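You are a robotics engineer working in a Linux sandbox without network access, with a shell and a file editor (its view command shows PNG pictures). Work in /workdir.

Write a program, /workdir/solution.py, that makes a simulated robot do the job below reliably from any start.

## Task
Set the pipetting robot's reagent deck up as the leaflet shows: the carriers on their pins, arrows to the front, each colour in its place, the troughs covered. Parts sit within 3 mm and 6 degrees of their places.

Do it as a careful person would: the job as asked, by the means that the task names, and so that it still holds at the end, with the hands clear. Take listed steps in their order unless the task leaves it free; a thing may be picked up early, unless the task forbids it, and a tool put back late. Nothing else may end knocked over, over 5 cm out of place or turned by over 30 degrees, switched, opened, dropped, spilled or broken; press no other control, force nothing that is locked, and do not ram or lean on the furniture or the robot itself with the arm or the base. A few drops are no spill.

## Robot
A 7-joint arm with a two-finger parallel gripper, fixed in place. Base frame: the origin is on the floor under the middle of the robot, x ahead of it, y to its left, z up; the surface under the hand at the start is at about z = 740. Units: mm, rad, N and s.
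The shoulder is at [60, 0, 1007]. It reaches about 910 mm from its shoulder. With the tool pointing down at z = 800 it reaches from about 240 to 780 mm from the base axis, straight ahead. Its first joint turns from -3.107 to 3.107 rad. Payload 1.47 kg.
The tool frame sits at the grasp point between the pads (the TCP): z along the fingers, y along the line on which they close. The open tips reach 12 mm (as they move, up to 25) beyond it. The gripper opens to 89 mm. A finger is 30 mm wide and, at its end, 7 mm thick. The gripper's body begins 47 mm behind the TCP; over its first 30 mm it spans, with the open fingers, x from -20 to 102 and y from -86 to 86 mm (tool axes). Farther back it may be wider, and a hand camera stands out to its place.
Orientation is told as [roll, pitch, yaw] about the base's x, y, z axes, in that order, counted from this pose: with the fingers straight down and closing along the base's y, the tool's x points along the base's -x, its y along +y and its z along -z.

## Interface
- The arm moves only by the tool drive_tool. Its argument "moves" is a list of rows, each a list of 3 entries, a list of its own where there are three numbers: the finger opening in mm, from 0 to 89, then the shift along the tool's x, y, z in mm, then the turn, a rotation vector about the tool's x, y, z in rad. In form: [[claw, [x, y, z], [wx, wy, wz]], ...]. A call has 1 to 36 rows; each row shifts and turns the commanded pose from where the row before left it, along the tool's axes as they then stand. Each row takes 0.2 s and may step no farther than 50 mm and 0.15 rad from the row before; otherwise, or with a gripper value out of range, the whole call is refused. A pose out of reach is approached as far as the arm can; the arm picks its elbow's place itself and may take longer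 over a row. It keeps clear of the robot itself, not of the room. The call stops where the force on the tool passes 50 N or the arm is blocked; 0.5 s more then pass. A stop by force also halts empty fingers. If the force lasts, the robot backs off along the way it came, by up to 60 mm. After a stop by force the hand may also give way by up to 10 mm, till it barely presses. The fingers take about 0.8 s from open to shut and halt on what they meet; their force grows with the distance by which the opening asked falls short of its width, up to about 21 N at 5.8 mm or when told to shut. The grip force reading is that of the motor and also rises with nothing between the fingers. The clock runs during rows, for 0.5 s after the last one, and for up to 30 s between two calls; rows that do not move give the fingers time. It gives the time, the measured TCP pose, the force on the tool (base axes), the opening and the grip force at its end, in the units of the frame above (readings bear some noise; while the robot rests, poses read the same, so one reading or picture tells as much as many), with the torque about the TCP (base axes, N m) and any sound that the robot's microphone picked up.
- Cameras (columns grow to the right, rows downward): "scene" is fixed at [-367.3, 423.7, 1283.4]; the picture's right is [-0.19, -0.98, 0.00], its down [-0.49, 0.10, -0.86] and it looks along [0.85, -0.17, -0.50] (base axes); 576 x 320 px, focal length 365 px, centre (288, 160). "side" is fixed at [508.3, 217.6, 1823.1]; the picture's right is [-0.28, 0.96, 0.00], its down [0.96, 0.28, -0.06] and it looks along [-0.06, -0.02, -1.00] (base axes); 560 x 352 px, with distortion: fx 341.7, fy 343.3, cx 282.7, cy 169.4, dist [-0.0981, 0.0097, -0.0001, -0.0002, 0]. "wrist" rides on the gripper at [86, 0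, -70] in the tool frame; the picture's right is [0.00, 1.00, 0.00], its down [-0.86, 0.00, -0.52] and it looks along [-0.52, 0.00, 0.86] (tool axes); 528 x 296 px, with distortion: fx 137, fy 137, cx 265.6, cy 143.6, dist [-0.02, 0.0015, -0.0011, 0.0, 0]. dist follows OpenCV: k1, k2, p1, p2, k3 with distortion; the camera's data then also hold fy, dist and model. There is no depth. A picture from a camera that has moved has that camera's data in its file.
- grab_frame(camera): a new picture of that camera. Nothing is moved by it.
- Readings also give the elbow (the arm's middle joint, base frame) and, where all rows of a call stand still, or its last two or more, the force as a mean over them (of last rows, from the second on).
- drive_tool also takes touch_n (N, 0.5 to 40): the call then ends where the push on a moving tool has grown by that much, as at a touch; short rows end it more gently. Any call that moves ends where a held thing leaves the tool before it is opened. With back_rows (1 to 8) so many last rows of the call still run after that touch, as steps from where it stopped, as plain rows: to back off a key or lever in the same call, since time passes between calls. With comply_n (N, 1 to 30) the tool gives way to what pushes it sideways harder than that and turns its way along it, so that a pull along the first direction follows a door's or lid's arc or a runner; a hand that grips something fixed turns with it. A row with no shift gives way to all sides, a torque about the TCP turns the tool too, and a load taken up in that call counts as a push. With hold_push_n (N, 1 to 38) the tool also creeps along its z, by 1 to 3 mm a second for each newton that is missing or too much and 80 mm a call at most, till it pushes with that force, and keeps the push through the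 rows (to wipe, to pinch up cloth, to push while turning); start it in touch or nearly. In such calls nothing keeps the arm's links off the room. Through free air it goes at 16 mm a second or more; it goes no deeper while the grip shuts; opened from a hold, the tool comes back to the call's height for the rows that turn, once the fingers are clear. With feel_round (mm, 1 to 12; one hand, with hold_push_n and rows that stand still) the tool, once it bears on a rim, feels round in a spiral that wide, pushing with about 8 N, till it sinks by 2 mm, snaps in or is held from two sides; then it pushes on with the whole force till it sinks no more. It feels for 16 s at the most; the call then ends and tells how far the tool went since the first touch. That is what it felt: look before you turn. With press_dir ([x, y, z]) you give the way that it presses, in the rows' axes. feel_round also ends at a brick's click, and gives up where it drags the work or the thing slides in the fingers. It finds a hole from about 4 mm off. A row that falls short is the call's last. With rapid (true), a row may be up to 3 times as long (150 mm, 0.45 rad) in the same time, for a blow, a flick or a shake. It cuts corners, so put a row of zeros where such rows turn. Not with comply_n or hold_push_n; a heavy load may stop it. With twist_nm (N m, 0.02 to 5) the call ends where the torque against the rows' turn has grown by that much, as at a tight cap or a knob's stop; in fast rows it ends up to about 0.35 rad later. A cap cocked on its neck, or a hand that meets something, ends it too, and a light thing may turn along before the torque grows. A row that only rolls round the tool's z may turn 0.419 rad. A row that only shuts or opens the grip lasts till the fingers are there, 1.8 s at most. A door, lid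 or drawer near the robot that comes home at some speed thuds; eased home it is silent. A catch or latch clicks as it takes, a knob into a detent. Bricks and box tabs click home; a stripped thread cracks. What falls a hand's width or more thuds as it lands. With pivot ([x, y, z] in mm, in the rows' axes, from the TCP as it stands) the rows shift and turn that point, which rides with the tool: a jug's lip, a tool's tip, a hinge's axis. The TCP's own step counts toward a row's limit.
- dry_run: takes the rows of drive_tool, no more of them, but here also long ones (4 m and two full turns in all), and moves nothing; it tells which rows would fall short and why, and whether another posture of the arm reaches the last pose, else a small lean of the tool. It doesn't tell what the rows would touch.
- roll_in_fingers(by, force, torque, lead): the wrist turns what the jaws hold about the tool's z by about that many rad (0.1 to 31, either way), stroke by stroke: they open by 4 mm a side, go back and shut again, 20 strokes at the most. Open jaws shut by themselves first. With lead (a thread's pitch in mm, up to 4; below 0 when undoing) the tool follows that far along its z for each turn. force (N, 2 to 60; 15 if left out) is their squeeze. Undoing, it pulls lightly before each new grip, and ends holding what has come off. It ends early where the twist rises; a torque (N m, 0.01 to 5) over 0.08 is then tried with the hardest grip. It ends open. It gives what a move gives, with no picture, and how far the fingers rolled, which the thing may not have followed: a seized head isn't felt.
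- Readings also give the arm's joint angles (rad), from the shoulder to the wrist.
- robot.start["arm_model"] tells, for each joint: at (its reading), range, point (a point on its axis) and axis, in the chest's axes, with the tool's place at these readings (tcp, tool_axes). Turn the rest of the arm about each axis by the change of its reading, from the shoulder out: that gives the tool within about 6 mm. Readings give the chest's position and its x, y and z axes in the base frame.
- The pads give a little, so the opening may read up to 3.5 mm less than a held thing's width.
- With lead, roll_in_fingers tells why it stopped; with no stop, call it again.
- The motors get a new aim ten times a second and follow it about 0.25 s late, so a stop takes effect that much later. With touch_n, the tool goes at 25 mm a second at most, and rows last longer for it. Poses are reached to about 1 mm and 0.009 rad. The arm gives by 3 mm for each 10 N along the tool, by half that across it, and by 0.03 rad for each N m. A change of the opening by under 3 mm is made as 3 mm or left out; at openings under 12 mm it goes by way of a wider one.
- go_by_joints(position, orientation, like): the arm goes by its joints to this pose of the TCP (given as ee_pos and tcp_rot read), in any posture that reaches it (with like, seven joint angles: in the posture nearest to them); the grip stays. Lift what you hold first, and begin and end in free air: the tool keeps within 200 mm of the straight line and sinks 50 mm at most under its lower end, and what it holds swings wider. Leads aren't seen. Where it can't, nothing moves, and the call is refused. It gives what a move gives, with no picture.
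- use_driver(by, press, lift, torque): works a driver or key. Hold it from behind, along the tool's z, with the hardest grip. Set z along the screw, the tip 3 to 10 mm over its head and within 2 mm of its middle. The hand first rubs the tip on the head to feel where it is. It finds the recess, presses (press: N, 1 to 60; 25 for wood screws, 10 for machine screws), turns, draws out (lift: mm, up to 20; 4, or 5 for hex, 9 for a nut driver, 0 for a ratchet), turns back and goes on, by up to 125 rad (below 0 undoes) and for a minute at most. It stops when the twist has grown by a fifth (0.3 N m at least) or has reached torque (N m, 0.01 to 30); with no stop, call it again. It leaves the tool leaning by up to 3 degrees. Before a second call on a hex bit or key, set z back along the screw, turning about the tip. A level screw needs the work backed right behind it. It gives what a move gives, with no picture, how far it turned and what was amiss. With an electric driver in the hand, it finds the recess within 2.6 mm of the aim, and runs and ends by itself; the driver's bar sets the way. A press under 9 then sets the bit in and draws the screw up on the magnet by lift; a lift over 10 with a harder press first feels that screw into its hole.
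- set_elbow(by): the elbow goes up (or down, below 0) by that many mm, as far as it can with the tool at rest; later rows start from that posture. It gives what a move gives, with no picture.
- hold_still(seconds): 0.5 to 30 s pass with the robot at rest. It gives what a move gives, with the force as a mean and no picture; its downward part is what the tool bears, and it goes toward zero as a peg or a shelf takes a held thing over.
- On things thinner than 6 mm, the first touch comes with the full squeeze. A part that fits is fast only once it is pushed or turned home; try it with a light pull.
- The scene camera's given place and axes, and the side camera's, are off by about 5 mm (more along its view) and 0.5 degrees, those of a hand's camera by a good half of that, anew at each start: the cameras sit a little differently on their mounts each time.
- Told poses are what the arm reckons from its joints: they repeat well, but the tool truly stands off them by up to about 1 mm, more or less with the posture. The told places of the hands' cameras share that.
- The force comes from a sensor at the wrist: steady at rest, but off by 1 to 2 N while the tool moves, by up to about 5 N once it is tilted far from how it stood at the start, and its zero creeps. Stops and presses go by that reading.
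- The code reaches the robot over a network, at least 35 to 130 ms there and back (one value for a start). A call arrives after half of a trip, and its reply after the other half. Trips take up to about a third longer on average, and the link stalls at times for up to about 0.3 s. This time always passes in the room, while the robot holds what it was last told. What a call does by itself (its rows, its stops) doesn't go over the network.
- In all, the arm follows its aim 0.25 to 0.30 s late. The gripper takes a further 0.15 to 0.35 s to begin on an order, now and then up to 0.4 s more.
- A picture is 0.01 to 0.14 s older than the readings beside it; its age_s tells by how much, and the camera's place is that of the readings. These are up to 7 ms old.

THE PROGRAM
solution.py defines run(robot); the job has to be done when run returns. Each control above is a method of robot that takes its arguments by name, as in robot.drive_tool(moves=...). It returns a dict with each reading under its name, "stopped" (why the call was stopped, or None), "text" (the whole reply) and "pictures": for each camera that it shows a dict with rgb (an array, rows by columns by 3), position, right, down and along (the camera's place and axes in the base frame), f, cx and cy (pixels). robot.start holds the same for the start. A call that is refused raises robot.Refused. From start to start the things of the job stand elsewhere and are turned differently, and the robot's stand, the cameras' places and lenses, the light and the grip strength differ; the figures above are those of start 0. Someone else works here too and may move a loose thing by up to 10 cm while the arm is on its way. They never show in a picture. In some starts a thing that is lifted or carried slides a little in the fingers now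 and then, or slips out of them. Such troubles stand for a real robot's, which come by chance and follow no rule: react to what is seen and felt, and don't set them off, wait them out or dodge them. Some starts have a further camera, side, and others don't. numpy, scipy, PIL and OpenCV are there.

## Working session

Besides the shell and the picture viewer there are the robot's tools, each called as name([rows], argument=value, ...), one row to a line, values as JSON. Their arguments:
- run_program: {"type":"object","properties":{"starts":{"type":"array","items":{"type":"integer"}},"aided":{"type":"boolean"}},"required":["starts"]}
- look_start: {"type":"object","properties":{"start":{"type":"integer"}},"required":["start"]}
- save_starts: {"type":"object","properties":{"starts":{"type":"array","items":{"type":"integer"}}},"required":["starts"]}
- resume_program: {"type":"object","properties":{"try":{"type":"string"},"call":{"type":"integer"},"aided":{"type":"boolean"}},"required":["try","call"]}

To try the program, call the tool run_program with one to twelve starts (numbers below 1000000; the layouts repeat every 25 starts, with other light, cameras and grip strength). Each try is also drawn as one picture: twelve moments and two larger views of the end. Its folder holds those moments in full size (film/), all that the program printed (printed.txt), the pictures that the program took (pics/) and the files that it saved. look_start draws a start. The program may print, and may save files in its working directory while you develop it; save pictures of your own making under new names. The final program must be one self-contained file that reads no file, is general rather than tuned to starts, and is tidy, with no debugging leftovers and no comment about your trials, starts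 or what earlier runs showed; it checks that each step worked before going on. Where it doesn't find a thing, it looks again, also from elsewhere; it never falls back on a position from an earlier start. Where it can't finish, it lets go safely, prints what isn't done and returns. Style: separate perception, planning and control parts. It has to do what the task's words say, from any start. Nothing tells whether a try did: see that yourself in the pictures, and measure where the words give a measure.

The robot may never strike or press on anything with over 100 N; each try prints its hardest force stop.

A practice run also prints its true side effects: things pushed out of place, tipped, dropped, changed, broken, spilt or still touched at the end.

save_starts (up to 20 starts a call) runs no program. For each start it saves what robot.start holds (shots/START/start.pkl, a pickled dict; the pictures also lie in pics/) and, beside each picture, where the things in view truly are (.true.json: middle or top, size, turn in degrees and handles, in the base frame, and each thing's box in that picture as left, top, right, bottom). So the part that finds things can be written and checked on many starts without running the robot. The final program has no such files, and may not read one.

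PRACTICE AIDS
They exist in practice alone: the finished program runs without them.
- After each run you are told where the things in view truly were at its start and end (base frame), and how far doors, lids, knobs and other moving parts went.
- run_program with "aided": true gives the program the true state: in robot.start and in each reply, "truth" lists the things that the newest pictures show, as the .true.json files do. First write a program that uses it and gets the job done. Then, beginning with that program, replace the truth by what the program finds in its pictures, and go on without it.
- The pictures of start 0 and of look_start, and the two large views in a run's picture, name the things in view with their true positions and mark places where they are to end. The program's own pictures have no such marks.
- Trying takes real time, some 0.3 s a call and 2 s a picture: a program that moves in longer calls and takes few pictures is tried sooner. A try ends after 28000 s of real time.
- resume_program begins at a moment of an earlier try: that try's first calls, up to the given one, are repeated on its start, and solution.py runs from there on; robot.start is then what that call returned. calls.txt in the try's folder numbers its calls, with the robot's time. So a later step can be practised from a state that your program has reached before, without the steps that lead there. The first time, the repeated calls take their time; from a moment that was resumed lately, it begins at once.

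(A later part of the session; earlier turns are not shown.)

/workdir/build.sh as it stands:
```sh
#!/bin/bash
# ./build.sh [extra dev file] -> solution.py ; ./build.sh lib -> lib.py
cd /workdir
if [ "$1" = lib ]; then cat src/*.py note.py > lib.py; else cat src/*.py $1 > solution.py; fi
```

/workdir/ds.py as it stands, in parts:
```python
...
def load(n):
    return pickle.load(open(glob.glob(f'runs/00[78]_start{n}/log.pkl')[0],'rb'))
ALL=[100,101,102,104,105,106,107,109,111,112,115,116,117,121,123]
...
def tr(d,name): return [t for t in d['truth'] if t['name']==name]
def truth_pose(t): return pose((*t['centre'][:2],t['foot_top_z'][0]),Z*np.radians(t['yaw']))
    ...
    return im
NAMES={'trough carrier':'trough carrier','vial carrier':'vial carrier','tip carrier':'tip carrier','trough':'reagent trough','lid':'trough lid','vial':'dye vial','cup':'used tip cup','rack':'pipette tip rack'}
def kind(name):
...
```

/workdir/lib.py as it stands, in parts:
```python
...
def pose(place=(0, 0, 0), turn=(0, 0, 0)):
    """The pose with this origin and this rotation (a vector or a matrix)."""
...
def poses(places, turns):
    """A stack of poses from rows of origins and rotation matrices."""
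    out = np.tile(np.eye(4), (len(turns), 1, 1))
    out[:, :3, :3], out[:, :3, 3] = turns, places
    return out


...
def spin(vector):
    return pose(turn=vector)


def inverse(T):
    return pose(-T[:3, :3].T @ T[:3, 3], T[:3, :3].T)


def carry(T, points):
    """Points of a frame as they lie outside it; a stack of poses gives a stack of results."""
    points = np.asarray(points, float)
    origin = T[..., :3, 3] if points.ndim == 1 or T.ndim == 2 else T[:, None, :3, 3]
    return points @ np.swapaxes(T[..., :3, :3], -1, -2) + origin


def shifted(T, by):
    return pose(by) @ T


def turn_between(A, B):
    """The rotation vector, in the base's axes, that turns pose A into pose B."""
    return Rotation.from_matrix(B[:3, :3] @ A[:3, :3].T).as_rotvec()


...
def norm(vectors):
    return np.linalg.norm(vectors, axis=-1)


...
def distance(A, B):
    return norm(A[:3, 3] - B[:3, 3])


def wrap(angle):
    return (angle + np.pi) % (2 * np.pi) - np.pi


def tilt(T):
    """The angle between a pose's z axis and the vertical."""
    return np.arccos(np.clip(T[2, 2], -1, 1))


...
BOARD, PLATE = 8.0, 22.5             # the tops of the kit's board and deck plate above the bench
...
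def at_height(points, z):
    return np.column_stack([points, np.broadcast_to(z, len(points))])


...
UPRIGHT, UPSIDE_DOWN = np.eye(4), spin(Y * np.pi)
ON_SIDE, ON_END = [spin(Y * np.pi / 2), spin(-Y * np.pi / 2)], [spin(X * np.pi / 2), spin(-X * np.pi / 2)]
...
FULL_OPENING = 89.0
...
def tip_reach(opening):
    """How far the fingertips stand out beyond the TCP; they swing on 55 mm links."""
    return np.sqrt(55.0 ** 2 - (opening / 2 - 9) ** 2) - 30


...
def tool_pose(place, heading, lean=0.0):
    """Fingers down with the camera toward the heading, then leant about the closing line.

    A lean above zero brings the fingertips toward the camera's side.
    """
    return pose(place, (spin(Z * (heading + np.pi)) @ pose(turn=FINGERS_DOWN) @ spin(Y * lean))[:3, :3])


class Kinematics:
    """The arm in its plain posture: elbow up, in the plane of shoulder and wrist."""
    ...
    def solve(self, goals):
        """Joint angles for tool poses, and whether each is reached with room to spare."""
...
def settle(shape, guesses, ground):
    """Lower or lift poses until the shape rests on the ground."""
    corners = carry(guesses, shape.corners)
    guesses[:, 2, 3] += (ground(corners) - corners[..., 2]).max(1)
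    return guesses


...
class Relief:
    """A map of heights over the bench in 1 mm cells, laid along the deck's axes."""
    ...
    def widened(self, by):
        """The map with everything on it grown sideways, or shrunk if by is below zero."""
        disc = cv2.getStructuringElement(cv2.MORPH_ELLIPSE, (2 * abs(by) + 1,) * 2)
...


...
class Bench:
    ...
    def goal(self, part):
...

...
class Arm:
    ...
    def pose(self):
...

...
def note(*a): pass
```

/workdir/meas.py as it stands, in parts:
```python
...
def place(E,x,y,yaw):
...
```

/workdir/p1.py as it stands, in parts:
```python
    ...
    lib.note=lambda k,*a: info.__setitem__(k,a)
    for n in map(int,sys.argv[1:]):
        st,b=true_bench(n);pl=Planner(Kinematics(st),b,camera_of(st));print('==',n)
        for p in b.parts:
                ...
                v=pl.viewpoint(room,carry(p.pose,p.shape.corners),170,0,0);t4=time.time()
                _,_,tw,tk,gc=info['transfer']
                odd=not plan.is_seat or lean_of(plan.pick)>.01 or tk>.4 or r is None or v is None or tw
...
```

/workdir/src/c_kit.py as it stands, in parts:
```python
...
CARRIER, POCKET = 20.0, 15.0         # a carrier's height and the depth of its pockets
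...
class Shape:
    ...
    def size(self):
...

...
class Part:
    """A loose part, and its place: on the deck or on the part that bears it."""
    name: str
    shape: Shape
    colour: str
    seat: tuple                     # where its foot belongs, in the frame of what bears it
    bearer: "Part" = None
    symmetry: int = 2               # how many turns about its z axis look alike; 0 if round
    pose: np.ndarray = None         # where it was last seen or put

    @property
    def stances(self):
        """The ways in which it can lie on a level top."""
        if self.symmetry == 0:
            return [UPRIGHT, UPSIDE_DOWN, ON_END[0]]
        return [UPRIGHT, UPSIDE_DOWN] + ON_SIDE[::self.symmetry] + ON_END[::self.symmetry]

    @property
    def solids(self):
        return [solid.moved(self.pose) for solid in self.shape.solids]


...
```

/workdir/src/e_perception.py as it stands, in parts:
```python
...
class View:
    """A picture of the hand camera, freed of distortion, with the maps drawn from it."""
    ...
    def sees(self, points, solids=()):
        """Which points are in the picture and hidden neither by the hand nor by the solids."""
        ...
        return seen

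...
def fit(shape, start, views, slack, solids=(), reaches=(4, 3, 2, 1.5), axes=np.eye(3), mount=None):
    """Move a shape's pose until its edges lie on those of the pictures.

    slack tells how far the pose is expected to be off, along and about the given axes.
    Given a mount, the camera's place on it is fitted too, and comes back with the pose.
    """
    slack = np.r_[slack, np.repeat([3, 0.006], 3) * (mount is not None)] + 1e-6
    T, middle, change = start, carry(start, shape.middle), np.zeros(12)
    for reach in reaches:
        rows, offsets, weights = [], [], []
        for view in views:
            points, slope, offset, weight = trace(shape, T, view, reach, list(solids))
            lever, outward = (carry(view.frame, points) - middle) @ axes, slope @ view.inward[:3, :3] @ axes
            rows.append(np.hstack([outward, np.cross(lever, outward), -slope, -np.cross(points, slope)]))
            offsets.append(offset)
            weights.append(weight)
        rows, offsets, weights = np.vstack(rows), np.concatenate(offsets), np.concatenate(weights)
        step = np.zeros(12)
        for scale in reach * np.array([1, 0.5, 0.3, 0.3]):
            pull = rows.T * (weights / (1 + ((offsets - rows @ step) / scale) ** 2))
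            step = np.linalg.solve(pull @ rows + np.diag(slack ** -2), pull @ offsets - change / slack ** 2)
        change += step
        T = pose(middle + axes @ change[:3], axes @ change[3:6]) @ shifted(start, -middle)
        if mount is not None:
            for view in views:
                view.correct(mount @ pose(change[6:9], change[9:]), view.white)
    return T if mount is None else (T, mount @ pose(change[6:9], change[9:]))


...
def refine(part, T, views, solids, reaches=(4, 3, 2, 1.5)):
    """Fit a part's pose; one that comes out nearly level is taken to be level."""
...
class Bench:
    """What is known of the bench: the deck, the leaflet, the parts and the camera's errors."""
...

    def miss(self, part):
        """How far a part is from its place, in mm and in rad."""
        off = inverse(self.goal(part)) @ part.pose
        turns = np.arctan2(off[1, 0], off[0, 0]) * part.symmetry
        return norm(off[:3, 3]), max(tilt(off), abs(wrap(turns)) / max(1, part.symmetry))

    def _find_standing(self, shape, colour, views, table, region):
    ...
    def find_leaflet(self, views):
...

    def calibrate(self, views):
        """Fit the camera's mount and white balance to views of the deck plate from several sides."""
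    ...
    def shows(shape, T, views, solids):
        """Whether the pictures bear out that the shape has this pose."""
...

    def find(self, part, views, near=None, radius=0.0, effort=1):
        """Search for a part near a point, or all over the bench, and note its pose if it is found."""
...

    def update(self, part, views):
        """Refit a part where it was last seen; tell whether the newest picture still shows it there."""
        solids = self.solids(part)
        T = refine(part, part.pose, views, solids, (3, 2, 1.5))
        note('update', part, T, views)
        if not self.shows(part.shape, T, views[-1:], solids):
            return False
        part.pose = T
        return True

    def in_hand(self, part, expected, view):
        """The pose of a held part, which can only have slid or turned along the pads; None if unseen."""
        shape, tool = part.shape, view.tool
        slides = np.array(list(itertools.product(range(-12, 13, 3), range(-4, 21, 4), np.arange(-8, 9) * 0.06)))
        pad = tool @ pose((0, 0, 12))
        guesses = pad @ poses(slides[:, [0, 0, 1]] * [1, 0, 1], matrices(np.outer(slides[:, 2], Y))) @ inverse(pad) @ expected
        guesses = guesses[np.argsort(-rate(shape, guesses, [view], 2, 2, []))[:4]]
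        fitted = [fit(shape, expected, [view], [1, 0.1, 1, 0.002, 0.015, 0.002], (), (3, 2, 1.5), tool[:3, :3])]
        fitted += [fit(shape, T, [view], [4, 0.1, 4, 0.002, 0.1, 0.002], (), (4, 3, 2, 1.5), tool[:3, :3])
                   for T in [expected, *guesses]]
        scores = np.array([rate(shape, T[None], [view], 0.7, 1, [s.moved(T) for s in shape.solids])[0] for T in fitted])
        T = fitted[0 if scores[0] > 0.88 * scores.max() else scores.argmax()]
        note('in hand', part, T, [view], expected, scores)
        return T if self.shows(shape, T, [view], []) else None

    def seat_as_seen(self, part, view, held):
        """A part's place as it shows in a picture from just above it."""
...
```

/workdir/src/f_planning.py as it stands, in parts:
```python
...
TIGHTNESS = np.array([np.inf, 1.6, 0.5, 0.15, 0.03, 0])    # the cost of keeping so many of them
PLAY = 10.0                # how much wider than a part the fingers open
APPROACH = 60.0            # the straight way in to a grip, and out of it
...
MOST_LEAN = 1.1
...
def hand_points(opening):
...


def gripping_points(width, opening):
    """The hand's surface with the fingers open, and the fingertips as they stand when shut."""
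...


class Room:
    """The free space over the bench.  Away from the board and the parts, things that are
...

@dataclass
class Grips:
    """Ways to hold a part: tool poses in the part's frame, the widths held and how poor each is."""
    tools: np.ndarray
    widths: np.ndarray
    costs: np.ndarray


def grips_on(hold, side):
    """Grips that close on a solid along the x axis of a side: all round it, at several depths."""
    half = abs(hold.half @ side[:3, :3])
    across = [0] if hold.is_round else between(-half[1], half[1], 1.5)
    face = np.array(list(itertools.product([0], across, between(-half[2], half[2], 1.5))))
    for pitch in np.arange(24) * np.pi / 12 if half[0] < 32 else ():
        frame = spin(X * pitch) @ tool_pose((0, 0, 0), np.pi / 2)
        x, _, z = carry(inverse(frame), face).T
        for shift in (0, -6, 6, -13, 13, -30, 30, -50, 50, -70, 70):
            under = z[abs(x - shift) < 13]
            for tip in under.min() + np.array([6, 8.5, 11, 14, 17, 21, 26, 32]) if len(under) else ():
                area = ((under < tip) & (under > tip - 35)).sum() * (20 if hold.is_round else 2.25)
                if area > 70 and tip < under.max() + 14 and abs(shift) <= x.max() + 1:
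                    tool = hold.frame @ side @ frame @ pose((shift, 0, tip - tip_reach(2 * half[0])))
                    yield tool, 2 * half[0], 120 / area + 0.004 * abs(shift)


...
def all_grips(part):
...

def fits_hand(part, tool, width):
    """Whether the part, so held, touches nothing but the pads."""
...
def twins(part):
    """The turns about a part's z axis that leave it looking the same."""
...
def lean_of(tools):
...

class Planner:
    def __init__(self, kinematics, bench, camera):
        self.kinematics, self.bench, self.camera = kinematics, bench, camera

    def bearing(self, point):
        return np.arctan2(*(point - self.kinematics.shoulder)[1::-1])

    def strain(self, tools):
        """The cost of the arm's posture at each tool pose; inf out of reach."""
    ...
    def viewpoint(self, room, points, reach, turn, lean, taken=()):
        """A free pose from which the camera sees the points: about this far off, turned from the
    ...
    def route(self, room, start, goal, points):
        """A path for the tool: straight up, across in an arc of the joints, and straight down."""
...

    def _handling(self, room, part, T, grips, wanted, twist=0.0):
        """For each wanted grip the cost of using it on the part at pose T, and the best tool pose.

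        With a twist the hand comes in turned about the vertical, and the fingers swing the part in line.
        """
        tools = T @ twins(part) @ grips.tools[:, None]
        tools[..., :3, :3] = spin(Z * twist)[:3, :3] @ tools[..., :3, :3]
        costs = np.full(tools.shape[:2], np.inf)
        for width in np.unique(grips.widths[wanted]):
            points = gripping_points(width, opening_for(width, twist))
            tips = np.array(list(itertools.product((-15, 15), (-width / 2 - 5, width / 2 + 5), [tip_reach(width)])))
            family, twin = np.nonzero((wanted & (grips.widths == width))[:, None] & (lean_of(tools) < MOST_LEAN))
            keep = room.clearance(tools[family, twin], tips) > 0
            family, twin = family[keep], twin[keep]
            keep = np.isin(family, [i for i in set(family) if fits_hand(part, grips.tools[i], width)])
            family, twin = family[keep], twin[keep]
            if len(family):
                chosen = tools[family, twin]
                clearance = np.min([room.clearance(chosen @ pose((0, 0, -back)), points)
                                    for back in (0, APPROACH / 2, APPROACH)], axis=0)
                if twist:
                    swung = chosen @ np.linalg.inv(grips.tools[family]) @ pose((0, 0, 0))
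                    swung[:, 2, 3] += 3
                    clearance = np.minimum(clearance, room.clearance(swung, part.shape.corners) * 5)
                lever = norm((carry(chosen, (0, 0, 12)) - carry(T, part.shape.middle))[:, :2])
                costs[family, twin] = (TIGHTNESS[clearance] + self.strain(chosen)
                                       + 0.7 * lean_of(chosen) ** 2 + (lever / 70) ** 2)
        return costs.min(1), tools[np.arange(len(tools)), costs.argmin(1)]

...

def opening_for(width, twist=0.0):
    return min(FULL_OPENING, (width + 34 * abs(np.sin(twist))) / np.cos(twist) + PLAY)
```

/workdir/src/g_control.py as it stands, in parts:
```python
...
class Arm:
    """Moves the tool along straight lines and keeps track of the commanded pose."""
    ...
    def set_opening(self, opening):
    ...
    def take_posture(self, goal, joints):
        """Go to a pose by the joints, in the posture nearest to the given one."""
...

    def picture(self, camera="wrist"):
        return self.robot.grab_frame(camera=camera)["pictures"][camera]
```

```bash
cd /workdir && export OMP_NUM_THREADS=1 OPENBLAS_NUM_THREADS=1; python - <<'EOF'
import re
s=open('p1.py').read()
s=s.replace("    pool={}\n","""    if n+100 in ALL:
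        dd=load(n+100);b.leaflet=truth_pose(tr(dd,'deck leaflet')[0])@pose((0,-96.5,0))
    pool={}
""")
open('p1.py','w').write(s)
EOF
python -W ignore -m cProfile -s tottime p1.py 15 | head -45
```

```text
== 15
  trough carrier           seat w40 lean 0.26->0.26 tw 0.0 grip [ 0.    5.15 29.21] take 0.11 g 0.33 [0.54] route 26 view True t 0.8 2.7 0.0 0.1
  vial carrier             seat w34 lean 0.00->0.00 tw 0.0 grip [ 0.    0.   26.65] take 0.00 g 0.25 [0.25] route 13 view True t 0.5 2.5 0.0 0.1
  tip carrier              seat w56 lean 0.00->0.00 tw 0.0 grip [ 0.    0.   23.85] take 0.00 g 0.25 [0.31] route 12 view True t 0.5 2.4 0.0 0.1
  white trough             seat w28 lean 0.00->0.00 tw 0.0 grip [ 0.    0.   50.03] take 0.03 g 0.31 [0.41] route 12 view True t 0.4 2.4 0.0 0.1
  brown trough             seat w28 lean 0.00->0.00 tw 0.0 grip [ 0.    0.   50.03] take 0.01 g 0.31 [0.39] route 16 view True t 0.4 2.3 0.0 0.1
  lid of the white trough  seat w12 lean 0.26->0.26 tw 0.0 grip [ 0.   -6.51 40.81] take 0.22 g 0.74 [1.36] route 20 view True t 0.4 0.7 0.0 0.1
  lid of the brown trough  seat w12 lean 0.26->0.26 tw 0.0 grip [ 0.   -6.51 40.81] take 0.09 g 0.74 [1.23] route 25 view True t 0.4 0.6 0.0 0.1
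  red vial                 seat w18 lean 0.26->0.26 tw 0.0 grip [ 0.   14.43 61.17] take 0.30 g 0.52 [0.97] route 31 view True t 0.4 7.2 0.0 0.1
  yellow vial              seat w18 lean 0.00->0.00 tw 0.0 grip [ 0.    0.   57.25] take 0.09 g 0.33 [0.48] route 18 view True t 0.4 7.4 0.0 0.1
  green vial               seat w18 lean 0.00->0.00 tw 0.0 grip [ 0.    0.   51.25] take 0.00 g 0.27 [0.33] route 8 view True t 0.5 8.4 0.0 0.1
  blue vial                seat w18 lean 0.00->0.00 tw 0.0 grip [ 0.    0.   51.25] take 0.00 g 0.27 [0.33] route 15 view True t 0.5 8.6 0.0 0.1
  used tip cup             seat w38 lean 0.00->0.00 tw 0.0 grip [ 0.   -0.   51.35] take 0.00 g 0.33 [0.39] route 11 view True t 0.5 7.9 0.0 0.1
  tip rack                 seat w44 lean 0.00->0.00 tw 0.0 grip [ 0.    0.   47.69] take 0.00 g 0.39 [0.46] route 14 view True t 0.5 3.0 0.0 0.1
         7836916 function calls (7822142 primitive calls) in 64.504 seconds

   Ordered by: internal time

   ncalls  tottime  percall  cumtime  percall filename:lineno(function)
      241   14.302    0.059   34.815    0.144 lib.py:978(clearance)
   716157   11.095    0.000   11.095    0.000 {method 'reduce' of 'numpy.ufunc' objects}
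     1152    6.643    0.006   10.863    0.009 lib.py:751(cells)
    12871    5.194    0.000    5.236    0.000 lib.py:53(carry)
       70    3.125    0.045    3.125    0.045 {dilate}
     1354    2.765    0.002    3.246    0.002 lib.py:425(forward)
     1306    2.571    0.002    2.594    0.002 _linalg.py:1689(svd)
     1296    2.352    0.002    2.359    0.002 _methods.py:98(_clip)
    15094    1.921    0.000    1.921    0.000 {method 'astype' of 'numpy.ndarray' objects}
       90    1.772    0.020    9.185    0.102 lib.py:438(solve)
   126594    1.436    0.000    8.540    0.000 lib.py:113(gap)
       13    0.994    0.076    6.037    0.464 lib.py:962(__init__)
   220844    0.949    0.000    2.837    0.000 _linalg.py:2623(norm)
     1269    0.922    0.001    0.928    0.001 _shape_base_impl.py:676(dstack)
   128364    0.849    0.000    0.849    0.000 lib.py:110(local)
     1256    0.584    0.000    0.609    0.000 _linalg.py:382(solve)
    37247    0.530    0.000    1.317    0.000 lib.py:993(grips_on)
   129676    0.483    0.000    0.483    0.000 {Rodrigues}
    83094    0.310    0.000    2.312    0.000 lib.py:102(between)
    13395    0.305    0.000    0.318    0.000 shape_base.py:380(stack)
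   147939    0.294    0.000    1.195    0.000 lib.py:25(pose)
   161364    0.284    0.000    0.392    0.000 _twodim_base_impl.py:176(eye)
   304954    0.241    0.000    0.241    0.000 {built-in method builtins.abs}
    83152    0.240    0.000    0.533    0.000 _methods.py:117(_mean)
     1306    0.204    0.000    0.214    0.000 _linalg.py:2380(det)
   220844    0.179    0.000    3.043    0.000 lib.py:74(norm)
```

```bash
cd /workdir && python - <<'EOF'
s=open('src/f_planning.py').read()
a=s.index("@dataclass\nclass Grips:");b=s.index("def grips_on(")
s=s[:a]+'''@dataclass
class Grips:
    """Ways to hold a part: tool poses in the part's frame, the widths held and how poor each is."""
    tools: np.ndarray
    widths: np.ndarray
    costs: np.ndarray

    def only(self, chosen):
        return Grips(self.tools[chosen], self.widths[chosen], self.costs[chosen])


'''+s[b:]
a=s.index("@dataclass\nclass Transfer:");b=s.index("class Planner:")
s=s[:a]+'''def opening_for(width, twist=0.0):
    return min(FULL_OPENING, (width + 34 * abs(np.sin(twist))) / np.cos(twist) + PLAY)


@dataclass
class Transfer:
    """One move of a part: how it is gripped and where it is put."""
    cost: float
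    grip: np.ndarray            # the tool in the part's frame, once the fingers are shut
    width: float
    target: np.ndarray          # the part's pose when it is put down
    is_seat: bool               # whether that is its place, or only a spot to grip it anew
    pick: np.ndarray = None     # the tool's pose for the grip
    opening: float = None       # and the fingers' opening on the way there


'''+s[b:]
a=s.index("    def _handling(")
s=s[:a]+'''    def _handling(self, room, part, T, grips, twist=0.0):
        """For each grip the cost of using it on the part at pose T, and the best tool pose for that.

        With a twist the hand comes in turned about the vertical, and the fingers swing the part in line.
        """
        tools = T @ twins(part) @ grips.tools[:, None]
        tools[..., :3, :3] = spin(Z * twist)[:3, :3] @ tools[..., :3, :3]
        costs = np.full(tools.shape[:2], np.inf)
        for width in np.unique(grips.widths):
            points = gripping_points(width, opening_for(width, twist))
            tips = np.array(list(itertools.product((-15, 15), (-width / 2 - 5, width / 2 + 5), [tip_reach(width)])))
            wanted = (grips.widths == width) & np.isfinite(grips.costs)
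            family, twin = np.nonzero(wanted[:, None] & (lean_of(tools) < MOST_LEAN))
            keep = room.clearance(tools[family, twin], tips) > 0
            keep &= np.isin(family, [i for i in set(family[keep]) if fits_hand(part, grips.tools[i], width)])
            family, twin = family[keep], twin[keep]
            if len(family):
                chosen = tools[family, twin]
                clearance = np.min([room.clearance(chosen @ pose((0, 0, -back)), points)
                                    for back in (0, APPROACH / 2, APPROACH)], axis=0)
                if twist:
                    swung = shifted(chosen @ np.linalg.inv(grips.tools[family]), 3 * Z)
                    clearance *= room.clearance(swung, part.shape.corners) > 0
                lever = norm((carry(chosen, (0, 0, 12)) - carry(T, part.shape.middle))[:, :2])
                costs[family, twin] = (TIGHTNESS[clearance] + self.strain(chosen)
                                       + 0.7 * lean_of(chosen) ** 2 + (lever / 70) ** 2)
        return costs.min(1), tools[np.arange(len(tools)), costs.argmin(1)]

    def _putting(self, room, part, T, grips, is_seat):
        """The best of the grips to put a part down at pose T, as a transfer that lacks its pick."""
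        costs, tools = self._handling(room, part, T, grips)
        costs = grips.costs + (2 if is_seat else 1) * costs
        best = costs.argmin()
        grip = grips.tools[best]
        return Transfer(costs[best], grip, grips.widths[best], tools[best] @ inverse(grip), is_seat)

    def _parkings(self, room, part, stance):
        """For each of several headings, the best free and level spot for the part in a stance."""
        deck, floor = self.bench.deck, self.bench.floor
        is_free = (room.things.heights < deck[2, 3] + 1) & (floor.heights > deck[2, 3] + 1)
        is_free &= floor.widened(1).heights == floor.widened(-1).heights
        space = Relief(deck, cv2.distanceTransform(is_free.astype(np.uint8), cv2.DIST_L2, 5))
        spots = carry(deck, at_height(np.mgrid[-390:400:15, -120:100:15].reshape(2, -1).T, 0))
        spots = spots[floor(spots) < deck[2, 3] + BOARD + 1]
        comfort = abs(norm((spots - self.kinematics.shoulder)[:, :2]) - 470)
        for heading in np.arange(12 // (part.symmetry or 1)) * np.pi / 6 if part.symmetry or tilt(stance) else [0]:
            turn = (deck @ spin(Z * heading) @ stance)[:3, :3]
            places = poses(spots - turn @ part.shape.middle, np.tile(turn, (len(spots), 1, 1)))
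            free = space(carry(places, part.shape.corners)).min(1)
            best = np.argmax(np.minimum(free, 55) - 0.1 * comfort - 100 * (free < 10))
            if free[best] >= 10:
                yield settle(part.shape, places[[best]], floor)[0]

    def _parking(self, room, part, grips):
        """The best way to a free spot, judged together with the best next move from there."""
        every = all_grips(part)
        seating = every.costs + 2 * self._handling(room, part, self.bench.goal(part), every)[0]
        righting = every.costs + 4 + 2 * lean_of(every.tools) ** 2
        onward = Grips(every.tools, every.widths, np.minimum(seating, righting)).only(lean_of(every.tools) < 1.6)
        plans = []
        for stance in [UPRIGHT] + ON_END[::part.symmetry or 2] + ON_SIDE[::part.symmetry or 1][:2 * part.symmetry]:
            for spot in self._parkings(room, part, stance):
                plan = self._putting(room, part, spot, grips, False)
                if np.isfinite(plan.cost):
                    plan.cost += min(20, (onward.costs + self._handling(room, part, spot, onward)[0]).min())
                    plans.append(plan)
            if any(plan.cost < 20 for plan in plans):
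                break
        return plans

    def _destination(self, room, part, grips, may_seat):
        """Where to go with a part, and by which of the grips; None if there is no way."""
        plans = [self._putting(room, part, self.bench.goal(part), grips, True)] if may_seat else []
        if not plans or plans[0].cost > grips.costs.min() + 2.5:
            plans += self._parking(room, part, grips)
        note('destination', part, [round(float(plan.cost), 2) for plan in plans])
        return min((plan for plan in plans if np.isfinite(plan.cost)), key=lambda plan: plan.cost, default=None)

    def _transfer(self, room, part, grips, twists, may_seat):
        ways = [(twist, *self._handling(room, part, part.pose, grips, twist)) for twist in twists]
        twist, taking, picks = min(ways, key=lambda way: (way[1] + grips.costs).min() + 3 * abs(way[0]))
        if not np.isfinite(taking.min()):
            return None
        costs = grips.costs + taking + 3 * abs(twist)
        plan = self._destination(room, part, Grips(grips.tools, grips.widths, costs), may_seat)
        if plan is not None:
            plan.pick = picks[(grips.tools == plan.grip).all((1, 2)).argmax()]
            plan.opening = opening_for(plan.width, twist)
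            note('transfer', part, plan, twist, taking.min())
        return plan

    def transfer(self, room, part, may_seat=True):
        """Plan the next move of a part, trying the plain grips first; None if there is no way."""
        every = all_grips(part)
        rounds = [(every.only(lean_of(every.tools) < 0.1), [0], every.costs.min() + 0.6), (every, [0], 3.5)]
        rounds += [(every, [-0.25, 0.25, -0.5, 0.5], np.inf)] if part.symmetry else []
        best = None
        for grips, twists, good_enough in rounds:
            plan = self._transfer(room, part, grips, twists, may_seat)
            if plan is not None and (best is None or plan.cost < best.cost):
                best = plan
            if best is not None and best.cost < good_enough:
                break
        return best

    def put_down(self, room, part, plan, may_seat):
        """Plan anew where a held part goes, after it has shifted in the fingers; None if nowhere."""
        return self._destination(room, part, Grips(plan.grip[None], np.array([plan.width]), np.zeros(1)), may_seat)

    def can_hold(self, room, tool, width):
        points = gripping_points(width, opening_for(width))
        return room.clearance(tool[None], points)[0] > 0 and np.isfinite(self.strain(tool[None])[0])
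'''
open('src/f_planning.py','w').write(s)
s=open('p1.py').read()
s=s.replace("_,_,tw,tk,gc=info['transfer']","_,_,tw,tk=info['transfer'];gc=plan.cost")
s=s.replace("for n in map(int,sys.argv[1:]):","for n in map(int,sys.argv[1:]):\n        sys.stdout.flush()")
open('p1.py','w').write(s)
EOF
./build.sh lib; export OMP_NUM_THREADS=1 OPENBLAS_NUM_THREADS=1; (python -W ignore p1.py 1 5 7 9 > o1.txt 2>&1 &) ; timeout 570 python -W ignore -u p1.py 17 21 15 6 22 > o2.txt 2>&1; sleep 5; cat o1.txt o2.txt
```

```text
== 1
  trough carrier           PARK w40 lean 1.05->1.05 tw 0.5 grip [ 0.   49.43 31.61] take 2.99 g 9.11 [inf, 9.26, 9.11, 11.18] route 34 view True t 0.8 11.4 0.2 0.1
  vial carrier             seat w34 lean 0.52->0.52 tw 0 grip [ -0.   -29.27  34.71] take 0.67 g 2.01 [2.01] route 17 view True t 0.3 1.5 0.0 0.1
  green vial               PARK w18 lean 0.79->0.79 tw 0 grip [ 0.   22.06 52.56] take 0.15 g 3.89 [4.33, 3.89] route 21 view True t 0.3 7.6 0.0 0.1
== 5
  trough carrier           seat w40 lean 0.79->0.79 tw 0.25 grip [ -0.   -38.72  30.34] take 0.97 g 3.66 [3.66] route 16 view True t 0.6 6.5 0.0 0.1
  vial carrier             seat w34 lean 0.26->0.26 tw 0 grip [ 0.   -5.28 29.71] take 0.22 g 0.73 [0.73] route 17 view True t 0.4 2.0 0.0 0.1
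  lid of the white trough  seat w12 lean 0.26->0.26 tw 0 grip [ 0.   -6.51 40.81] take 0.05 g 1.26 [1.26] route 20 view True t 0.5 0.7 0.0 0.1
  blue vial                seat w18 lean 0.26->0.26 tw 0 grip [ 0.   12.1  52.47] take 0.05 g 0.61 [0.61] route 14 view True t 0.4 7.3 0.0 0.1
== 7
  lid of the brown trough  seat w26 lean 0.26->0.26 tw 0.5 grip [-6.03  0.   39.  ] take 1.40 g 4.02 [4.13] route 35 view True t 0.5 1.8 0.1 0.1
  tip rack                 seat w44 lean 0.19->0.00 tw 0 grip [ 0.    6.   47.69] take 0.10 g 0.62 [0.62] route 31 view True t 0.4 0.4 0.0 0.1
== 9
  lid of the white trough  seat w12 lean 0.77->0.00 tw 0 grip [ 0.   0.  36.2] take 1.70 g 2.73 [2.73] route 16 view True t 0.4 1.2 0.0 0.1
  yellow vial              seat w18 lean 0.26->0.26 tw 0 grip [ 0.   -0.88 56.98] take 0.08 g 0.62 [0.62] route 17 view True t 0.3 6.0 0.0 0.1
  used tip cup             seat w38 lean 0.26->0.26 tw 0 grip [ 0.   -0.28 51.21] take 0.05 g 0.57 [0.57] route 13 view True t 0.3 5.0 0.0 0.1
== 17
  trough carrier           PARK w40 lean 0.52->1.05 tw 0.25 grip [ -0.   -27.51 -11.65] take 0.05 g 3.81 [inf, 10.58, 11.07, 4.82] route 25 view True t 0.8 63.3 0.0 0.1
  trough carrier           seat w40 lean 1.05->0.52 tw 0 grip [  0.   -12.5   31.66] take 0.00 g 1.70 [1.7] route 19 view True t 0.4 3.2 0.0 0.1
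  used tip cup             seat w38 lean 0.26->0.00 tw 0 grip [ 0.   -0.   51.35] take 0.05 g 0.44 [0.44] route 13 view True t 0.4 0.2 0.0 0.1
  tip rack                 seat w58 lean 0.52->0.52 tw 0 grip [16.4 -0.  46.4] take 0.32 g 1.71 [1.71] route 39 view True t 0.4 2.0 0.1 0.1
== 21
  trough carrier           PARK w40 lean 0.00->0.00 tw 0 grip [ 0.    0.   26.12] take 0.00 g 0.62 [inf, 0.62, 2.01, 0.62] route 7 view True t 0.6 6.6 0.0 0.1
  lid of the brown trough  seat w26 lean 0.37->0.26 tw 0.25 grip [ 0.23  0.   40.55] take 1.63 g 4.33 [4.33] route 35 view True t 0.3 4.3 0.0 0.1
  green vial               PARK w18 lean 0.52->1.05 tw 0 grip [  0.   -22.87  50.63] take 0.26 g 3.83 [4.21, 3.83] route 39 view True t 0.4 6.4 0.0 0.1
== 15
  trough carrier           seat w40 lean 0.26->0.26 tw 0 grip [ 0.    5.15 29.21] take 0.00 g 0.54 [0.54] route 26 view True t 0.5 1.9 0.0 0.1
  lid of the white trough  seat w12 lean 0.26->0.26 tw 0 grip [ 0.   -6.51 40.81] take 0.08 g 1.36 [1.36] route 20 view True t 0.3 0.5 0.0 0.1
  lid of the brown trough  seat w12 lean 0.26->0.26 tw 0 grip [ 0.   -6.51 40.81] take 0.06 g 1.23 [1.23] route 25 view True t 0.3 0.5 0.0 0.1
  red vial                 seat w18 lean 0.26->0.26 tw 0 grip [ 0.   14.43 61.17] take 0.24 g 0.97 [0.97] route 31 view True t 0.4 5.5 0.0 0.1
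== 6
  trough carrier           seat w40 lean 0.79->0.79 tw 0 grip [ -0.   -31.35  32.87] take 0.91 g 2.86 [2.86] route 17 view True t 0.5 1.3 0.0 0.1
  lid of the brown trough  seat w12 lean 0.05->0.00 tw 0 grip [ 0.   0.  41.2] take 0.02 g 0.74 [0.74] route 18 view True t 0.3 0.2 0.0 0.1
  blue vial                seat w18 lean 0.26->0.26 tw 0 grip [ 0.   12.1  52.47] take 0.05 g 0.61 [0.61] route 18 view True t 0.3 5.4 0.0 0.1
  tip rack                 seat w58 lean 0.00->0.00 tw 0 grip [-6.    0.   42.48] take 1.63 g 2.30 [2.3] route 39 view True t 0.3 1.5 0.1 0.1
== 22
  tip rack                 seat w58 lean 0.26->0.26 tw 0 grip [-13.4    0.    44.84] take 0.12 g 1.01 [1.01] route 18 view True t 0.3 1.7 0.0 0.1
```

```bash
cd /workdir && python - <<'EOF'
s=open('src/f_planning.py').read()
a=s.index("    def _transfer(");b=s.index("    def put_down(")
s=s[:a]+'''    def _transfer(self, room, part, grips, twists, may_seat):
        ways = []
        for twist in twists:
            costs, picks = self._handling(room, part, part.pose, grips, twist)
            ways.append((grips.costs + costs + 3 * abs(twist), picks, twist))
            if ways[0][0].min() < 3:
                break
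        costs, picks, twist = min(ways, key=lambda way: way[0].min())
        if not np.isfinite(costs.min()):
            return None
        plan = self._destination(room, part, Grips(grips.tools, grips.widths, costs), may_seat)
        if plan is not None:
            plan.pick = picks[(grips.tools == plan.grip).all((1, 2)).argmax()]
            plan.opening = opening_for(plan.width, twist)
            note('transfer', part, plan, twist, costs.min())
        return plan

    def transfer(self, room, part, may_seat=True):
        """Plan the next move of a part, trying the plain grips first; None if there is no way."""
        every = all_grips(part)
        if may_seat and tilt(part.pose) < 0.1:
            plain = every.only(lean_of(every.tools) < 0.1)
            costs, _ = self._handling(room, part, self.bench.goal(part), plain)
            plan = self._transfer(room, part, plain.only(costs < 0.3), [0], True) if costs.min() < 0.3 else None
            if plan is not None and plan.cost < every.costs.min() + 0.6:
                return plan
        return self._transfer(room, part, every, (0, -0.25, 0.25, -0.5, 0.5) if part.symmetry else [0], may_seat)

'''+s[b:]
s=s.replace("plan.cost += min(20,","plan.cost += 1.5 + min(20,")
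s=s.replace("if not plans or plans[0].cost > grips.costs.min() + 2.5:","if not plans or plans[0].cost > grips.costs.min() + 2.5:")
open('src/f_planning.py','w').write(s)

s=open('src/g_control.py').read()
s=s.replace('''    def picture(self''','''    def feel_in(self, spiral, push):
        """Press a held part straight down and feel round till it sinks into its place."""
        self.reading = self.robot.drive_tool(moves=[[self.claw, [0, 0, 0], [0, 0, 0]]] * 4, hold_push_n=push,
                                             feel_round=spiral, press_dir=(-self.pose[2, :3]).tolist())
        self.aim = self.pose

    def picture(self''')
open('src/g_control.py','w').write(s)

s=open('src/e_perception.py').read()
a=s.index("    def update(");b=s.index("    def in_hand(")
s=s[:a]+'''    def confirm(self, part, views):
        """A part's pose refitted from where it was last seen; None if it does not show there."""
        solids = self.solids(part)
        T = refine(part, part.pose, views, solids, (3, 2, 1.5))
        note('confirm', part, T, views)
        return T if self.shows(part.shape, T, views, solids) else None

    def is_in_sight(self, part, view):
        points = carry(part.pose, part.shape.corners)
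        return norm(points.mean(0) - view.eye) < 300 and view.sees(points, self.solids(part)).mean() > 0.7

'''+s[b:]
s=s.replace('''    def miss(self, part):
        """How far a part is from its place, in mm and in rad."""
        off = inverse(self.goal(part)) @ part.pose
        turns = np.arctan2(off[1, 0], off[0, 0]) * part.symmetry
        return norm(off[:3, 3]), max(tilt(off), abs(wrap(turns)) / max(1, part.symmetry))
''','''    def is_home(self, part, T):
        """Whether a part with this pose sits in its place."""
        off = inverse(self.goal(part)) @ T
        turn = abs(wrap(np.arctan2(off[1, 0], off[0, 0]) * part.symmetry)) / max(1, part.symmetry)
        note('miss', part, off)
        return norm(off[:3, 3]) < 2.2 and max(tilt(off), turn) < min(0.08, 5 / part.shape.size.max())
''')
open('src/e_perception.py','w').write(s)
s=open('src/c_kit.py').read()
s=s.replace('''    pose: np.ndarray = None         # where it was last seen or put
''','''    pose: np.ndarray = None         # where it was last seen or put
    is_seated: bool = False

    @property
    def middle(self):
        return carry(self.pose, self.shape.middle)
''')
open('src/c_kit.py','w').write(s)
EOF
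cat > src/h_job.py <<'EOF'

# ========================================================================= the job

OVERLOOK = 1060.0          # a height for the tool above everything on the bench
ABOVE = 45.0               # how far over its place a held part is measured
TRIES = 9                  # the most moves spent on a part in one round
NUDGE = 130.0              # how far from its last place a part is looked for at first

# Tool poses over the deck (x, y, height, heading, lean) that show the plate from several sides.
CALIBRATION = [(0, 0, 160, 0, 0), (0, -10, 110, 0, 0.3), (0, 0, 120, -1.5, 0), (0, 0, 120, 1.5, 0), (0, 0, 140, 2.5, -0.25)]
# The spots round the deck that a survey looks at.
SURVEY = [(-200, 20), (-380, 90), (-370, -40), (-100, -130), (130, -130), (220, 40), (370, -110), (390, 60), (320, 200)]
DULL = ("black", "white", "grey", "brown")


class Setback(Exception):
    """A step did not work out, and the part has to be looked for anew."""


class Scout:
    """Takes the hand camera round the bench and keeps the bench's model up to date."""

    def __init__(self, arm, bench, planner):
        self.arm, self.bench, self.planner = arm, bench, planner

    def look(self):
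        return self.bench.view(self.arm.picture(), self.arm.pose, self.arm.opening)

    def go(self, room, goal, opening):
        """Take the empty hand to a pose, and open it as asked on the way."""
        arm = self.arm
        path = self.planner.route(room, arm.aim, goal, np.vstack([hand_points(arm.claw), hand_points(opening)]))
        if path is None:
            return False
        if opening != arm.claw:
            arm.follow(path[:1])
            arm.set_opening(opening)
        return arm.follow(path)

    def views_of(self, points, reach, wishes, taken=()):
        """Add pictures of the points to those taken, one for each wished turn and lean."""
        room, views = Room(self.bench), list(taken)
        for turn, lean in wishes:
            tool = self.planner.viewpoint(room, points, reach, turn, lean, views)
            if tool is not None and self.go(room, tool, FULL_OPENING):
                views.append(self.look())
        return views

    def find_deck(self):
        """Find the deck from above, calibrate the camera on it and find the leaflet behind it."""
        arm, bench, kinematics = self.arm, self.bench, self.planner.kinematics
        bearing, overviews = self.planner.bearing(arm.pose[:3, 3]), []
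        for turn in (0, 0.6, -0.6, 1.2, -1.2):
            arm.follow([shifted(arm.aim, Z * max(0, OVERLOOK - arm.aim[2, 3]))])
            heading = bearing + turn
            tool = tool_pose(kinematics.shoulder * [1, 1, 0] + [400 * np.cos(heading), 400 * np.sin(heading), OVERLOOK], heading)
            arm.take_posture(tool, kinematics.solve([tool])[0][0])
            overviews.append(self.look())
            if bench.find_deck(overviews):
                views = self.deck_views()
                if len(views) > 2 and bench.calibrate(views):
                    if not bench.find_leaflet(views):
                        bench.find_leaflet(self.views_of(carry(bench.deck, [(0, 140, 60)]), 300, [(0.5, 0.3), (-0.5, 0.3)], views))
                    return views
        return None

    def deck_views(self):
        deck, room, views = self.bench.deck, Room(self.bench), []
        back = np.arctan2(deck[1, 1], deck[0, 1])
        side = 1 if wrap(self.planner.bearing(deck[:3, 3]) - back) > 0 else -1
        for *place, heading, lean in CALIBRATION:
            if self.go(room, tool_pose(carry(deck, place), back + side * heading, lean), FULL_OPENING):
                views.append(self.look())
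        return views

    def survey(self, parts, views=(), rounds=3):
        """Look all over the bench for the parts, from other sides each round till all are found."""
        bench, views = self.bench, list(views)
        for count in range(rounds):
            for i, spot in enumerate(SURVEY):
                turn = bench.rng.uniform(-1.5, 1.5) if count else 0.7 * (i % 3 - 1)
                views += self.views_of(carry(bench.deck, [(*spot, 20)]), 250 - 30 * count, [(turn, 0.1)])
            for part in sorted(parts, key=lambda part: part.colour in DULL):
                if part.pose is None and not bench.find(part, views):
                    bench.find(part, views, effort=4)
            if all(part.pose is not None for part in parts):
                return

    def locate(self, part):
        """Measure a part from two sides, searching farther if it is not where it was; give the views."""
        bench, reach = self.bench, 135 + 0.3 * part.shape.size.max()
        for _ in range(4):
            if part.pose is None:
                self.survey([part], rounds=2)
                if part.pose is None:
                    break
            spot = part.middle
            views = self.views_of(carry(part.pose, part.shape.corners), reach, [(0.9, 0.1), (-0.9, 0.1)])
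            if not (views and bench.find(part, views, spot, NUDGE)):
                views = self.views_of(spot[None], 240, [(-1.5, 0), (0, 0.2), (1.5, 0)], views)
                if not (views and bench.find(part, views, spot, 2.5 * NUDGE, effort=4)):
                    part.pose = None
            elif norm(part.middle - spot) < 30:
                self.check_neighbours(part, views)
                return views
        raise Setback("I cannot find it")

    def check_neighbours(self, part, views):
        """Refit the loose parts that the pictures show round a part; tell whether they lie as before."""
        bench, unchanged = self.bench, True
        for other in bench.parts:
            if other is part or other.pose is None or other.is_seated or norm(other.middle - part.middle) > 220:
                continue
            witnesses = [view for view in views if bench.is_in_sight(other, view)]
            if witnesses and bench.confirm(other, witnesses) is None:
                before = other.middle
                bench.find(other, views, before, NUDGE)
                note('neighbour', other, norm(other.middle - before))
                unchanged &= norm(other.middle - before) < 10
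        return unchanged


class Handler:
    """Moves one part: grips it, carries it, lowers it under force watch and lets go."""

    def __init__(self, scout, part, may_seat):
        self.scout, self.arm, self.bench, self.planner = scout, scout.arm, scout.bench, scout.planner
        self.part, self.may_seat, self.room = part, may_seat, Room(scout.bench, part)
        self.plan = self.planner.transfer(self.room, part, may_seat)

    def move(self, views):
        self.approach(views)
        source = self.part.pose
        self.grip()
        try:
            self.deliver(source)
        finally:
            self.release()

    def approach(self, views):
        """Stop short of the part, make sure that nothing has moved, and close in."""
        arm, bench, part, plan = self.arm, self.bench, self.part, self.plan
        if not self.scout.go(self.room, plan.pick @ pose((0, 0, -APPROACH)), plan.opening):
            raise Setback("the hand did not get there")
        view = self.scout.look()
        seen = bench.confirm(part, [view])
        if seen is None or distance(seen, part.pose) > 4 or not self.scout.check_neighbours(part, [view]):
            raise Setback("things have moved")
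        seen = refine(part, part.pose, views + [view], bench.solids(part), (2, 1.5))
        part.pose, plan.pick = seen, seen @ inverse(part.pose) @ plan.pick
        if not arm.follow([plan.pick @ pose((0, 0, -0.8 * APPROACH)), plan.pick], step=4, touch_n=5):
            self.withdraw()
            raise Setback("the fingers met something")

    def grip(self):
        self.arm.set_opening(0)
        if not self.is_holding():
            self.arm.set_opening(self.plan.opening)
            self.withdraw()
            raise Setback("the grip missed")
        self.part.pose = self.held

    @property
    def held(self):
        """Where the part is if it has not shifted in the fingers."""
        return self.arm.pose @ inverse(self.plan.grip)

    def is_holding(self):
        return -3.8 < self.arm.opening - self.plan.width < 2.5

    def follow(self, path, **options):
        """Move with the part in hand; tell whether the end of the path was reached."""
        arrived = self.arm.follow(path, **options)
        self.part.pose = self.held
        if not self.is_holding():
            self.part.pose = settle(self.part.shape, self.held[None], self.bench.floor)[0]
            raise Setback("it slipped out of the fingers")
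        return arrived

    def deliver(self, source):
        """Bring the held part to its target; failing that to a free spot, or back to its source."""
        for attempt in range(7):
            self.follow([shifted(self.arm.aim, 25 * Z)], step=5, touch_n=15)
            if attempt == 4:
                self.may_seat = False
                self.retarget(source)
            self.carry_over()
            if self.measure(source) and self.lower(feel=attempt > 0):
                return
        raise Setback("it does not go down into place")

    def carry_over(self):
        plan = self.plan
        above = shifted(plan.target @ plan.grip, ABOVE * Z)
        points = np.vstack([hand_points(plan.width), carry(inverse(plan.grip), self.part.shape.corners)])
        is_near = norm((above - self.arm.aim)[:2, 3]) < 15 and norm(turn_between(above, self.arm.aim)) < 0.1
        path = [above] if is_near else self.planner.route(self.room, self.arm.aim, above, points)
        return path is not None and self.follow(path)

    def measure(self, source):
        """Look how the part sits in the fingers and where its place is; tell whether it can go down."""
        plan, part, view = self.plan, self.part, self.scout.look()
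        held = self.bench.in_hand(part, self.held, view)
        if held is None:
            held = self.held
        plan.grip = inverse(held) @ view.tool
        self.aim = plan.target
        if plan.is_seat:
            self.aim = self.bench.seat_as_seen(part, view, held) @ inverse(self.bench.goal(part)) @ plan.target
        tool = self.aim @ plan.grip
        if not self.planner.can_hold(self.room, tool, plan.width):
            self.retarget(source)
            return False
        return norm((tool - view.tool)[:2, 3]) < 15 and norm(turn_between(tool, view.tool)) < 0.1

    def retarget(self, source):
        plan = self.planner.put_down(self.room, self.part, self.plan, self.may_seat)
        self.plan = plan or Transfer(0, self.plan.grip, self.plan.width, source, False)

    def lower(self, feel):
        """Lower the part till it touches; tell whether it went far enough down to be let go."""
        tool = self.aim @ self.plan.grip
        self.follow([shifted(tool, 25 * Z)])
        self.follow([shifted(tool, 20 * Z), shifted(tool, -1.5 * Z)], step=2.5, touch_n=7)
        short = self.arm.pose[2, 3] - tool[2, 3]
        note('lowered', self.part, short, self.arm.reading)
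        if feel and self.plan.is_seat and 4 < short < POCKET + 3:
            self.arm.feel_in(5, 10)
            short = self.arm.pose[2, 3] - tool[2, 3]
            note('felt', self.part, short, self.arm.reading)
        return short < 4

    def release(self):
        self.arm.set_opening(opening_for(self.plan.width))
        self.withdraw()

    def withdraw(self):
        self.arm.follow([self.arm.aim @ pose((0, 0, -APPROACH))], step=15)


def set_in(scout, part):
    """Bring a part to its place, by way of other spots if need be, and see that it sits there."""
    bench = scout.bench
    for _ in range(TRIES):
        try:
            views = scout.locate(part)
            part.is_seated = bench.is_home(part, part.pose)
            if part.is_seated:
                part.pose = bench.goal(part)
                return
            handler = Handler(scout, part, True)
            if handler.plan is None:
                print(f"{part.name}: there is no way to grip it")
                return
            handler.move(views)
        except Setback as setback:
            print(f"{part.name}: {setback}")
            if part.pose is None:
                return


def inspect(scout):
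    """Look at the deck from three sides, and strike out the parts that do not show in their places."""
    bench = scout.bench
    views = scout.views_of(carry(bench.deck, [(0, 0, 50)]), 190, [(-1.3, 0.1), (0, 0.2), (1.3, 0.1)])
    for part in reversed(bench.parts):
        if part.is_seated and not any(other.is_seated and other.bearer is part for other in bench.parts):
            seen = bench.confirm(part, views)
            part.is_seated = seen is not None and bench.is_home(part, seen)


def run(robot):
    arm, bench = Arm(robot), Bench()
    camera = inverse(arm.pose) @ View(robot.start["pictures"]["wrist"], arm.pose, arm.opening).told
    scout = Scout(arm, bench, Planner(Kinematics(robot.start), bench, camera))
    note('begin', scout)
    views = scout.find_deck()
    if views is None:
        print("Not done: I cannot find the deck.")
        return
    scout.survey(bench.parts, views)
    for _ in range(3):
        for part in bench.parts:
            if not part.is_seated and (part.bearer is None or part.bearer.is_seated):
                set_in(scout, part)
        inspect(scout)
        if all(part.is_seated for part in bench.parts):
            break
    arm.follow([shifted(arm.aim, 50 * Z)])
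    missing = [part.name for part in bench.parts if not part.is_seated]
    print("Not in place: " + ", ".join(missing) if missing else "The deck is set up.")
EOF
cat > dev.py <<'EOF'

# ---------------------------------------------------------------- dev only
import pickle, time, traceback
np.set_printoptions(precision=2, suppress=True, linewidth=170)
DEV = dict(views=[], events=[], truth={}, calls=0, last=None, now=[])
KINDS = {'trough carrier': 'trough carrier', 'vial carrier': 'vial carrier', 'tip carrier': 'tip carrier', 'trough': 'reagent trough', 'vial': 'dye vial', 'cup': 'used tip cup', 'rack': 'pipette tip rack'}


def _err(part, T):
    kind = 'trough lid' if part.name.startswith('lid') else KINDS.get(part.name) or KINDS[part.name.split()[-1]]
    c = carry(T, part.shape.middle)
    ts = [t for t in DEV['now'] if t['name'] == kind]
    if not ts:
        return ''
    t = min(ts, key=lambda t: norm(c - t['centre']))
    per = {0: 1e-9, 1: 360, 2: 180}[part.symmetry]
    dy = (np.degrees(np.arctan2(T[1, 0], T[0, 0])) - t['yaw'] + per / 2) % per - per / 2
    return f"ERR {np.round(c - t['centre'], 1)} yaw {dy:.0f} tilt {np.degrees(tilt(T)):.0f}/{t['tilt']}"


def note(kind, *a):
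    ids = lambda views: [getattr(v, 'n', -1) for v in views]
    say = lambda *x: print(f"  [{DEV['calls']}]", *x)
    if kind == 'begin':
        DEV['scout'] = a[0]
    elif kind == 'shows':
        if DEV['last']:
            c, e, n = a[0][0], a[1][0], a[2][0]
            what, DEV['last'] = DEV['last'], None
            DEV['events'][-1]['shows'] = (c, e, n)
            if not what.startswith('confirm') or e < .5 or c < .55:
                say(what, f"c{c:.2f} e{e:.2f} n{n:.0f}")
    elif kind in ('find', 'confirm', 'in hand'):
        part, T, views = a[:3]
        b = DEV['scout'].bench
        DEV['events'].append(dict(kind=kind, part=b.parts.index(part), T=T, views=ids(views), more=a[3:], poses=[p.pose for p in b.parts], seated=[p.is_seated for p in b.parts]))
        if T is None:
            say(kind, part.name, 'nothing')
        else:
            v = ids(views)
            DEV['last'] = f"{kind} {part.name} v{v if len(v) < 5 else len(v)} @{carry(inverse(b.deck), carry(T, part.shape.middle)).round(0)} {_err(part, T)}"
            if kind == 'in hand':
                d = inverse(views[0].tool) @ T @ inverse(a[3]) @ views[0].tool
                m = views[0].tool[:3, :3].T @ (carry(T, part.shape.middle) - carry(a[3], part.shape.middle))
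                DEV['last'] += f" slid {m.round(1)} {turn_between(np.eye(4), d)[1]:.3f} {a[4].round(1)}"
    elif kind == 'transfer':
        part, p = a[:2]
        say('plan', part.name, 'seat' if p.is_seat else 'PARK', f"w{p.width:.0f} lean {lean_of(p.pick):.2f}->{lean_of(p.target @ p.grip):.2f} tw {a[2]} grip {p.grip[:3, 3].round(0)} cost {p.cost:.2f}")
    elif kind in ('lowered', 'felt'):
        say(kind, f"short {a[1]:.1f} f {a[2]['force']} {a[2]['stopped']}", a[2]['text'][:300] if kind == 'felt' else '')
    elif kind == 'miss':
        if norm(a[1][:3, 3]) < 30:
            say('miss', a[0].name, a[1][:3, 3].round(1), f"tilt {tilt(a[1]):.3f} yaw {np.arctan2(a[1][1, 0], a[1][0, 0]):.3f}")
    elif kind == 'neighbour':
        say('NEIGHBOUR', a[0].name, round(a[1], 1))


class Spy:
    def __init__(self, robot):
        self.robot, self.start, self.Refused = robot, robot.start, robot.Refused

    def __getattr__(self, name):
        def call(**k):
            r = getattr(self.robot, name)(**k)
            DEV['calls'] += 1
            if name == 'grab_frame':
                DEV['now'] = list(r.get('truth') or [])
            elif r['stopped'] and not ('touch_n' in k and k['moves'][0][0] == 0 and 'touch' in r['stopped']):
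                print(f"  [{DEV['calls']}] STOPPED {name}: {r['stopped']} | f {r['force']} w {r['gripper_width']} j {r['joint angles']}")
            DEV['t'] = r.get('time_s', DEV.get('t'))
            return r
        return call


_view, _run, _follow = Bench.view, run, Arm.follow


def _spy_view(self, picture, tool, opening):
    v = _view(self, picture, tool, opening)
    v.n = len(DEV['views'])
    DEV['views'].append(dict(pic=dict(picture), T=tool, w=opening, truth=DEV['now'], call=DEV['calls'], j=DEV['scout'].arm.joints))
    return v


def _spy_follow(self, path, *a, **k):
    ok = _follow(self, path, *a, **k)
    if not ok and self.reading['stopped'] is None:
        print(f"  [{DEV['calls']}] SHORT by {(path[-1] - self.pose)[:3, 3]} {turn_between(self.pose, path[-1])} j {self.joints}")
    return ok


Bench.view, Arm.follow = _spy_view, _spy_follow


def run(robot):
    t = time.process_time()
    try:
        _run(Spy(robot))
    except Exception:
        print(traceback.format_exc())
    b = DEV['scout'].bench
    j = np.array([v['j'] for v in DEV['views']])
    print(f"calls {DEV['calls']} pics {len(DEV['views'])} cpu {time.process_time() - t:.0f} sim {DEV['t']} j3 {j[:, 2].min():.2f} {j[:, 2].max():.2f}")
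    pickle.dump(dict(log=DEV['views'], events=DEV['events'], deck=b.deck, leaflet=b.leaflet, mount=b.mount, white=b.white,
                     start={k: (dict(v) if k == 'pictures' else v) for k, v in dict(robot.start).items()}), open('log.pkl', 'wb'))
EOF
./build.sh lib; ./build.sh dev.py; python -c "import solution"
```

```text
(no output)
```

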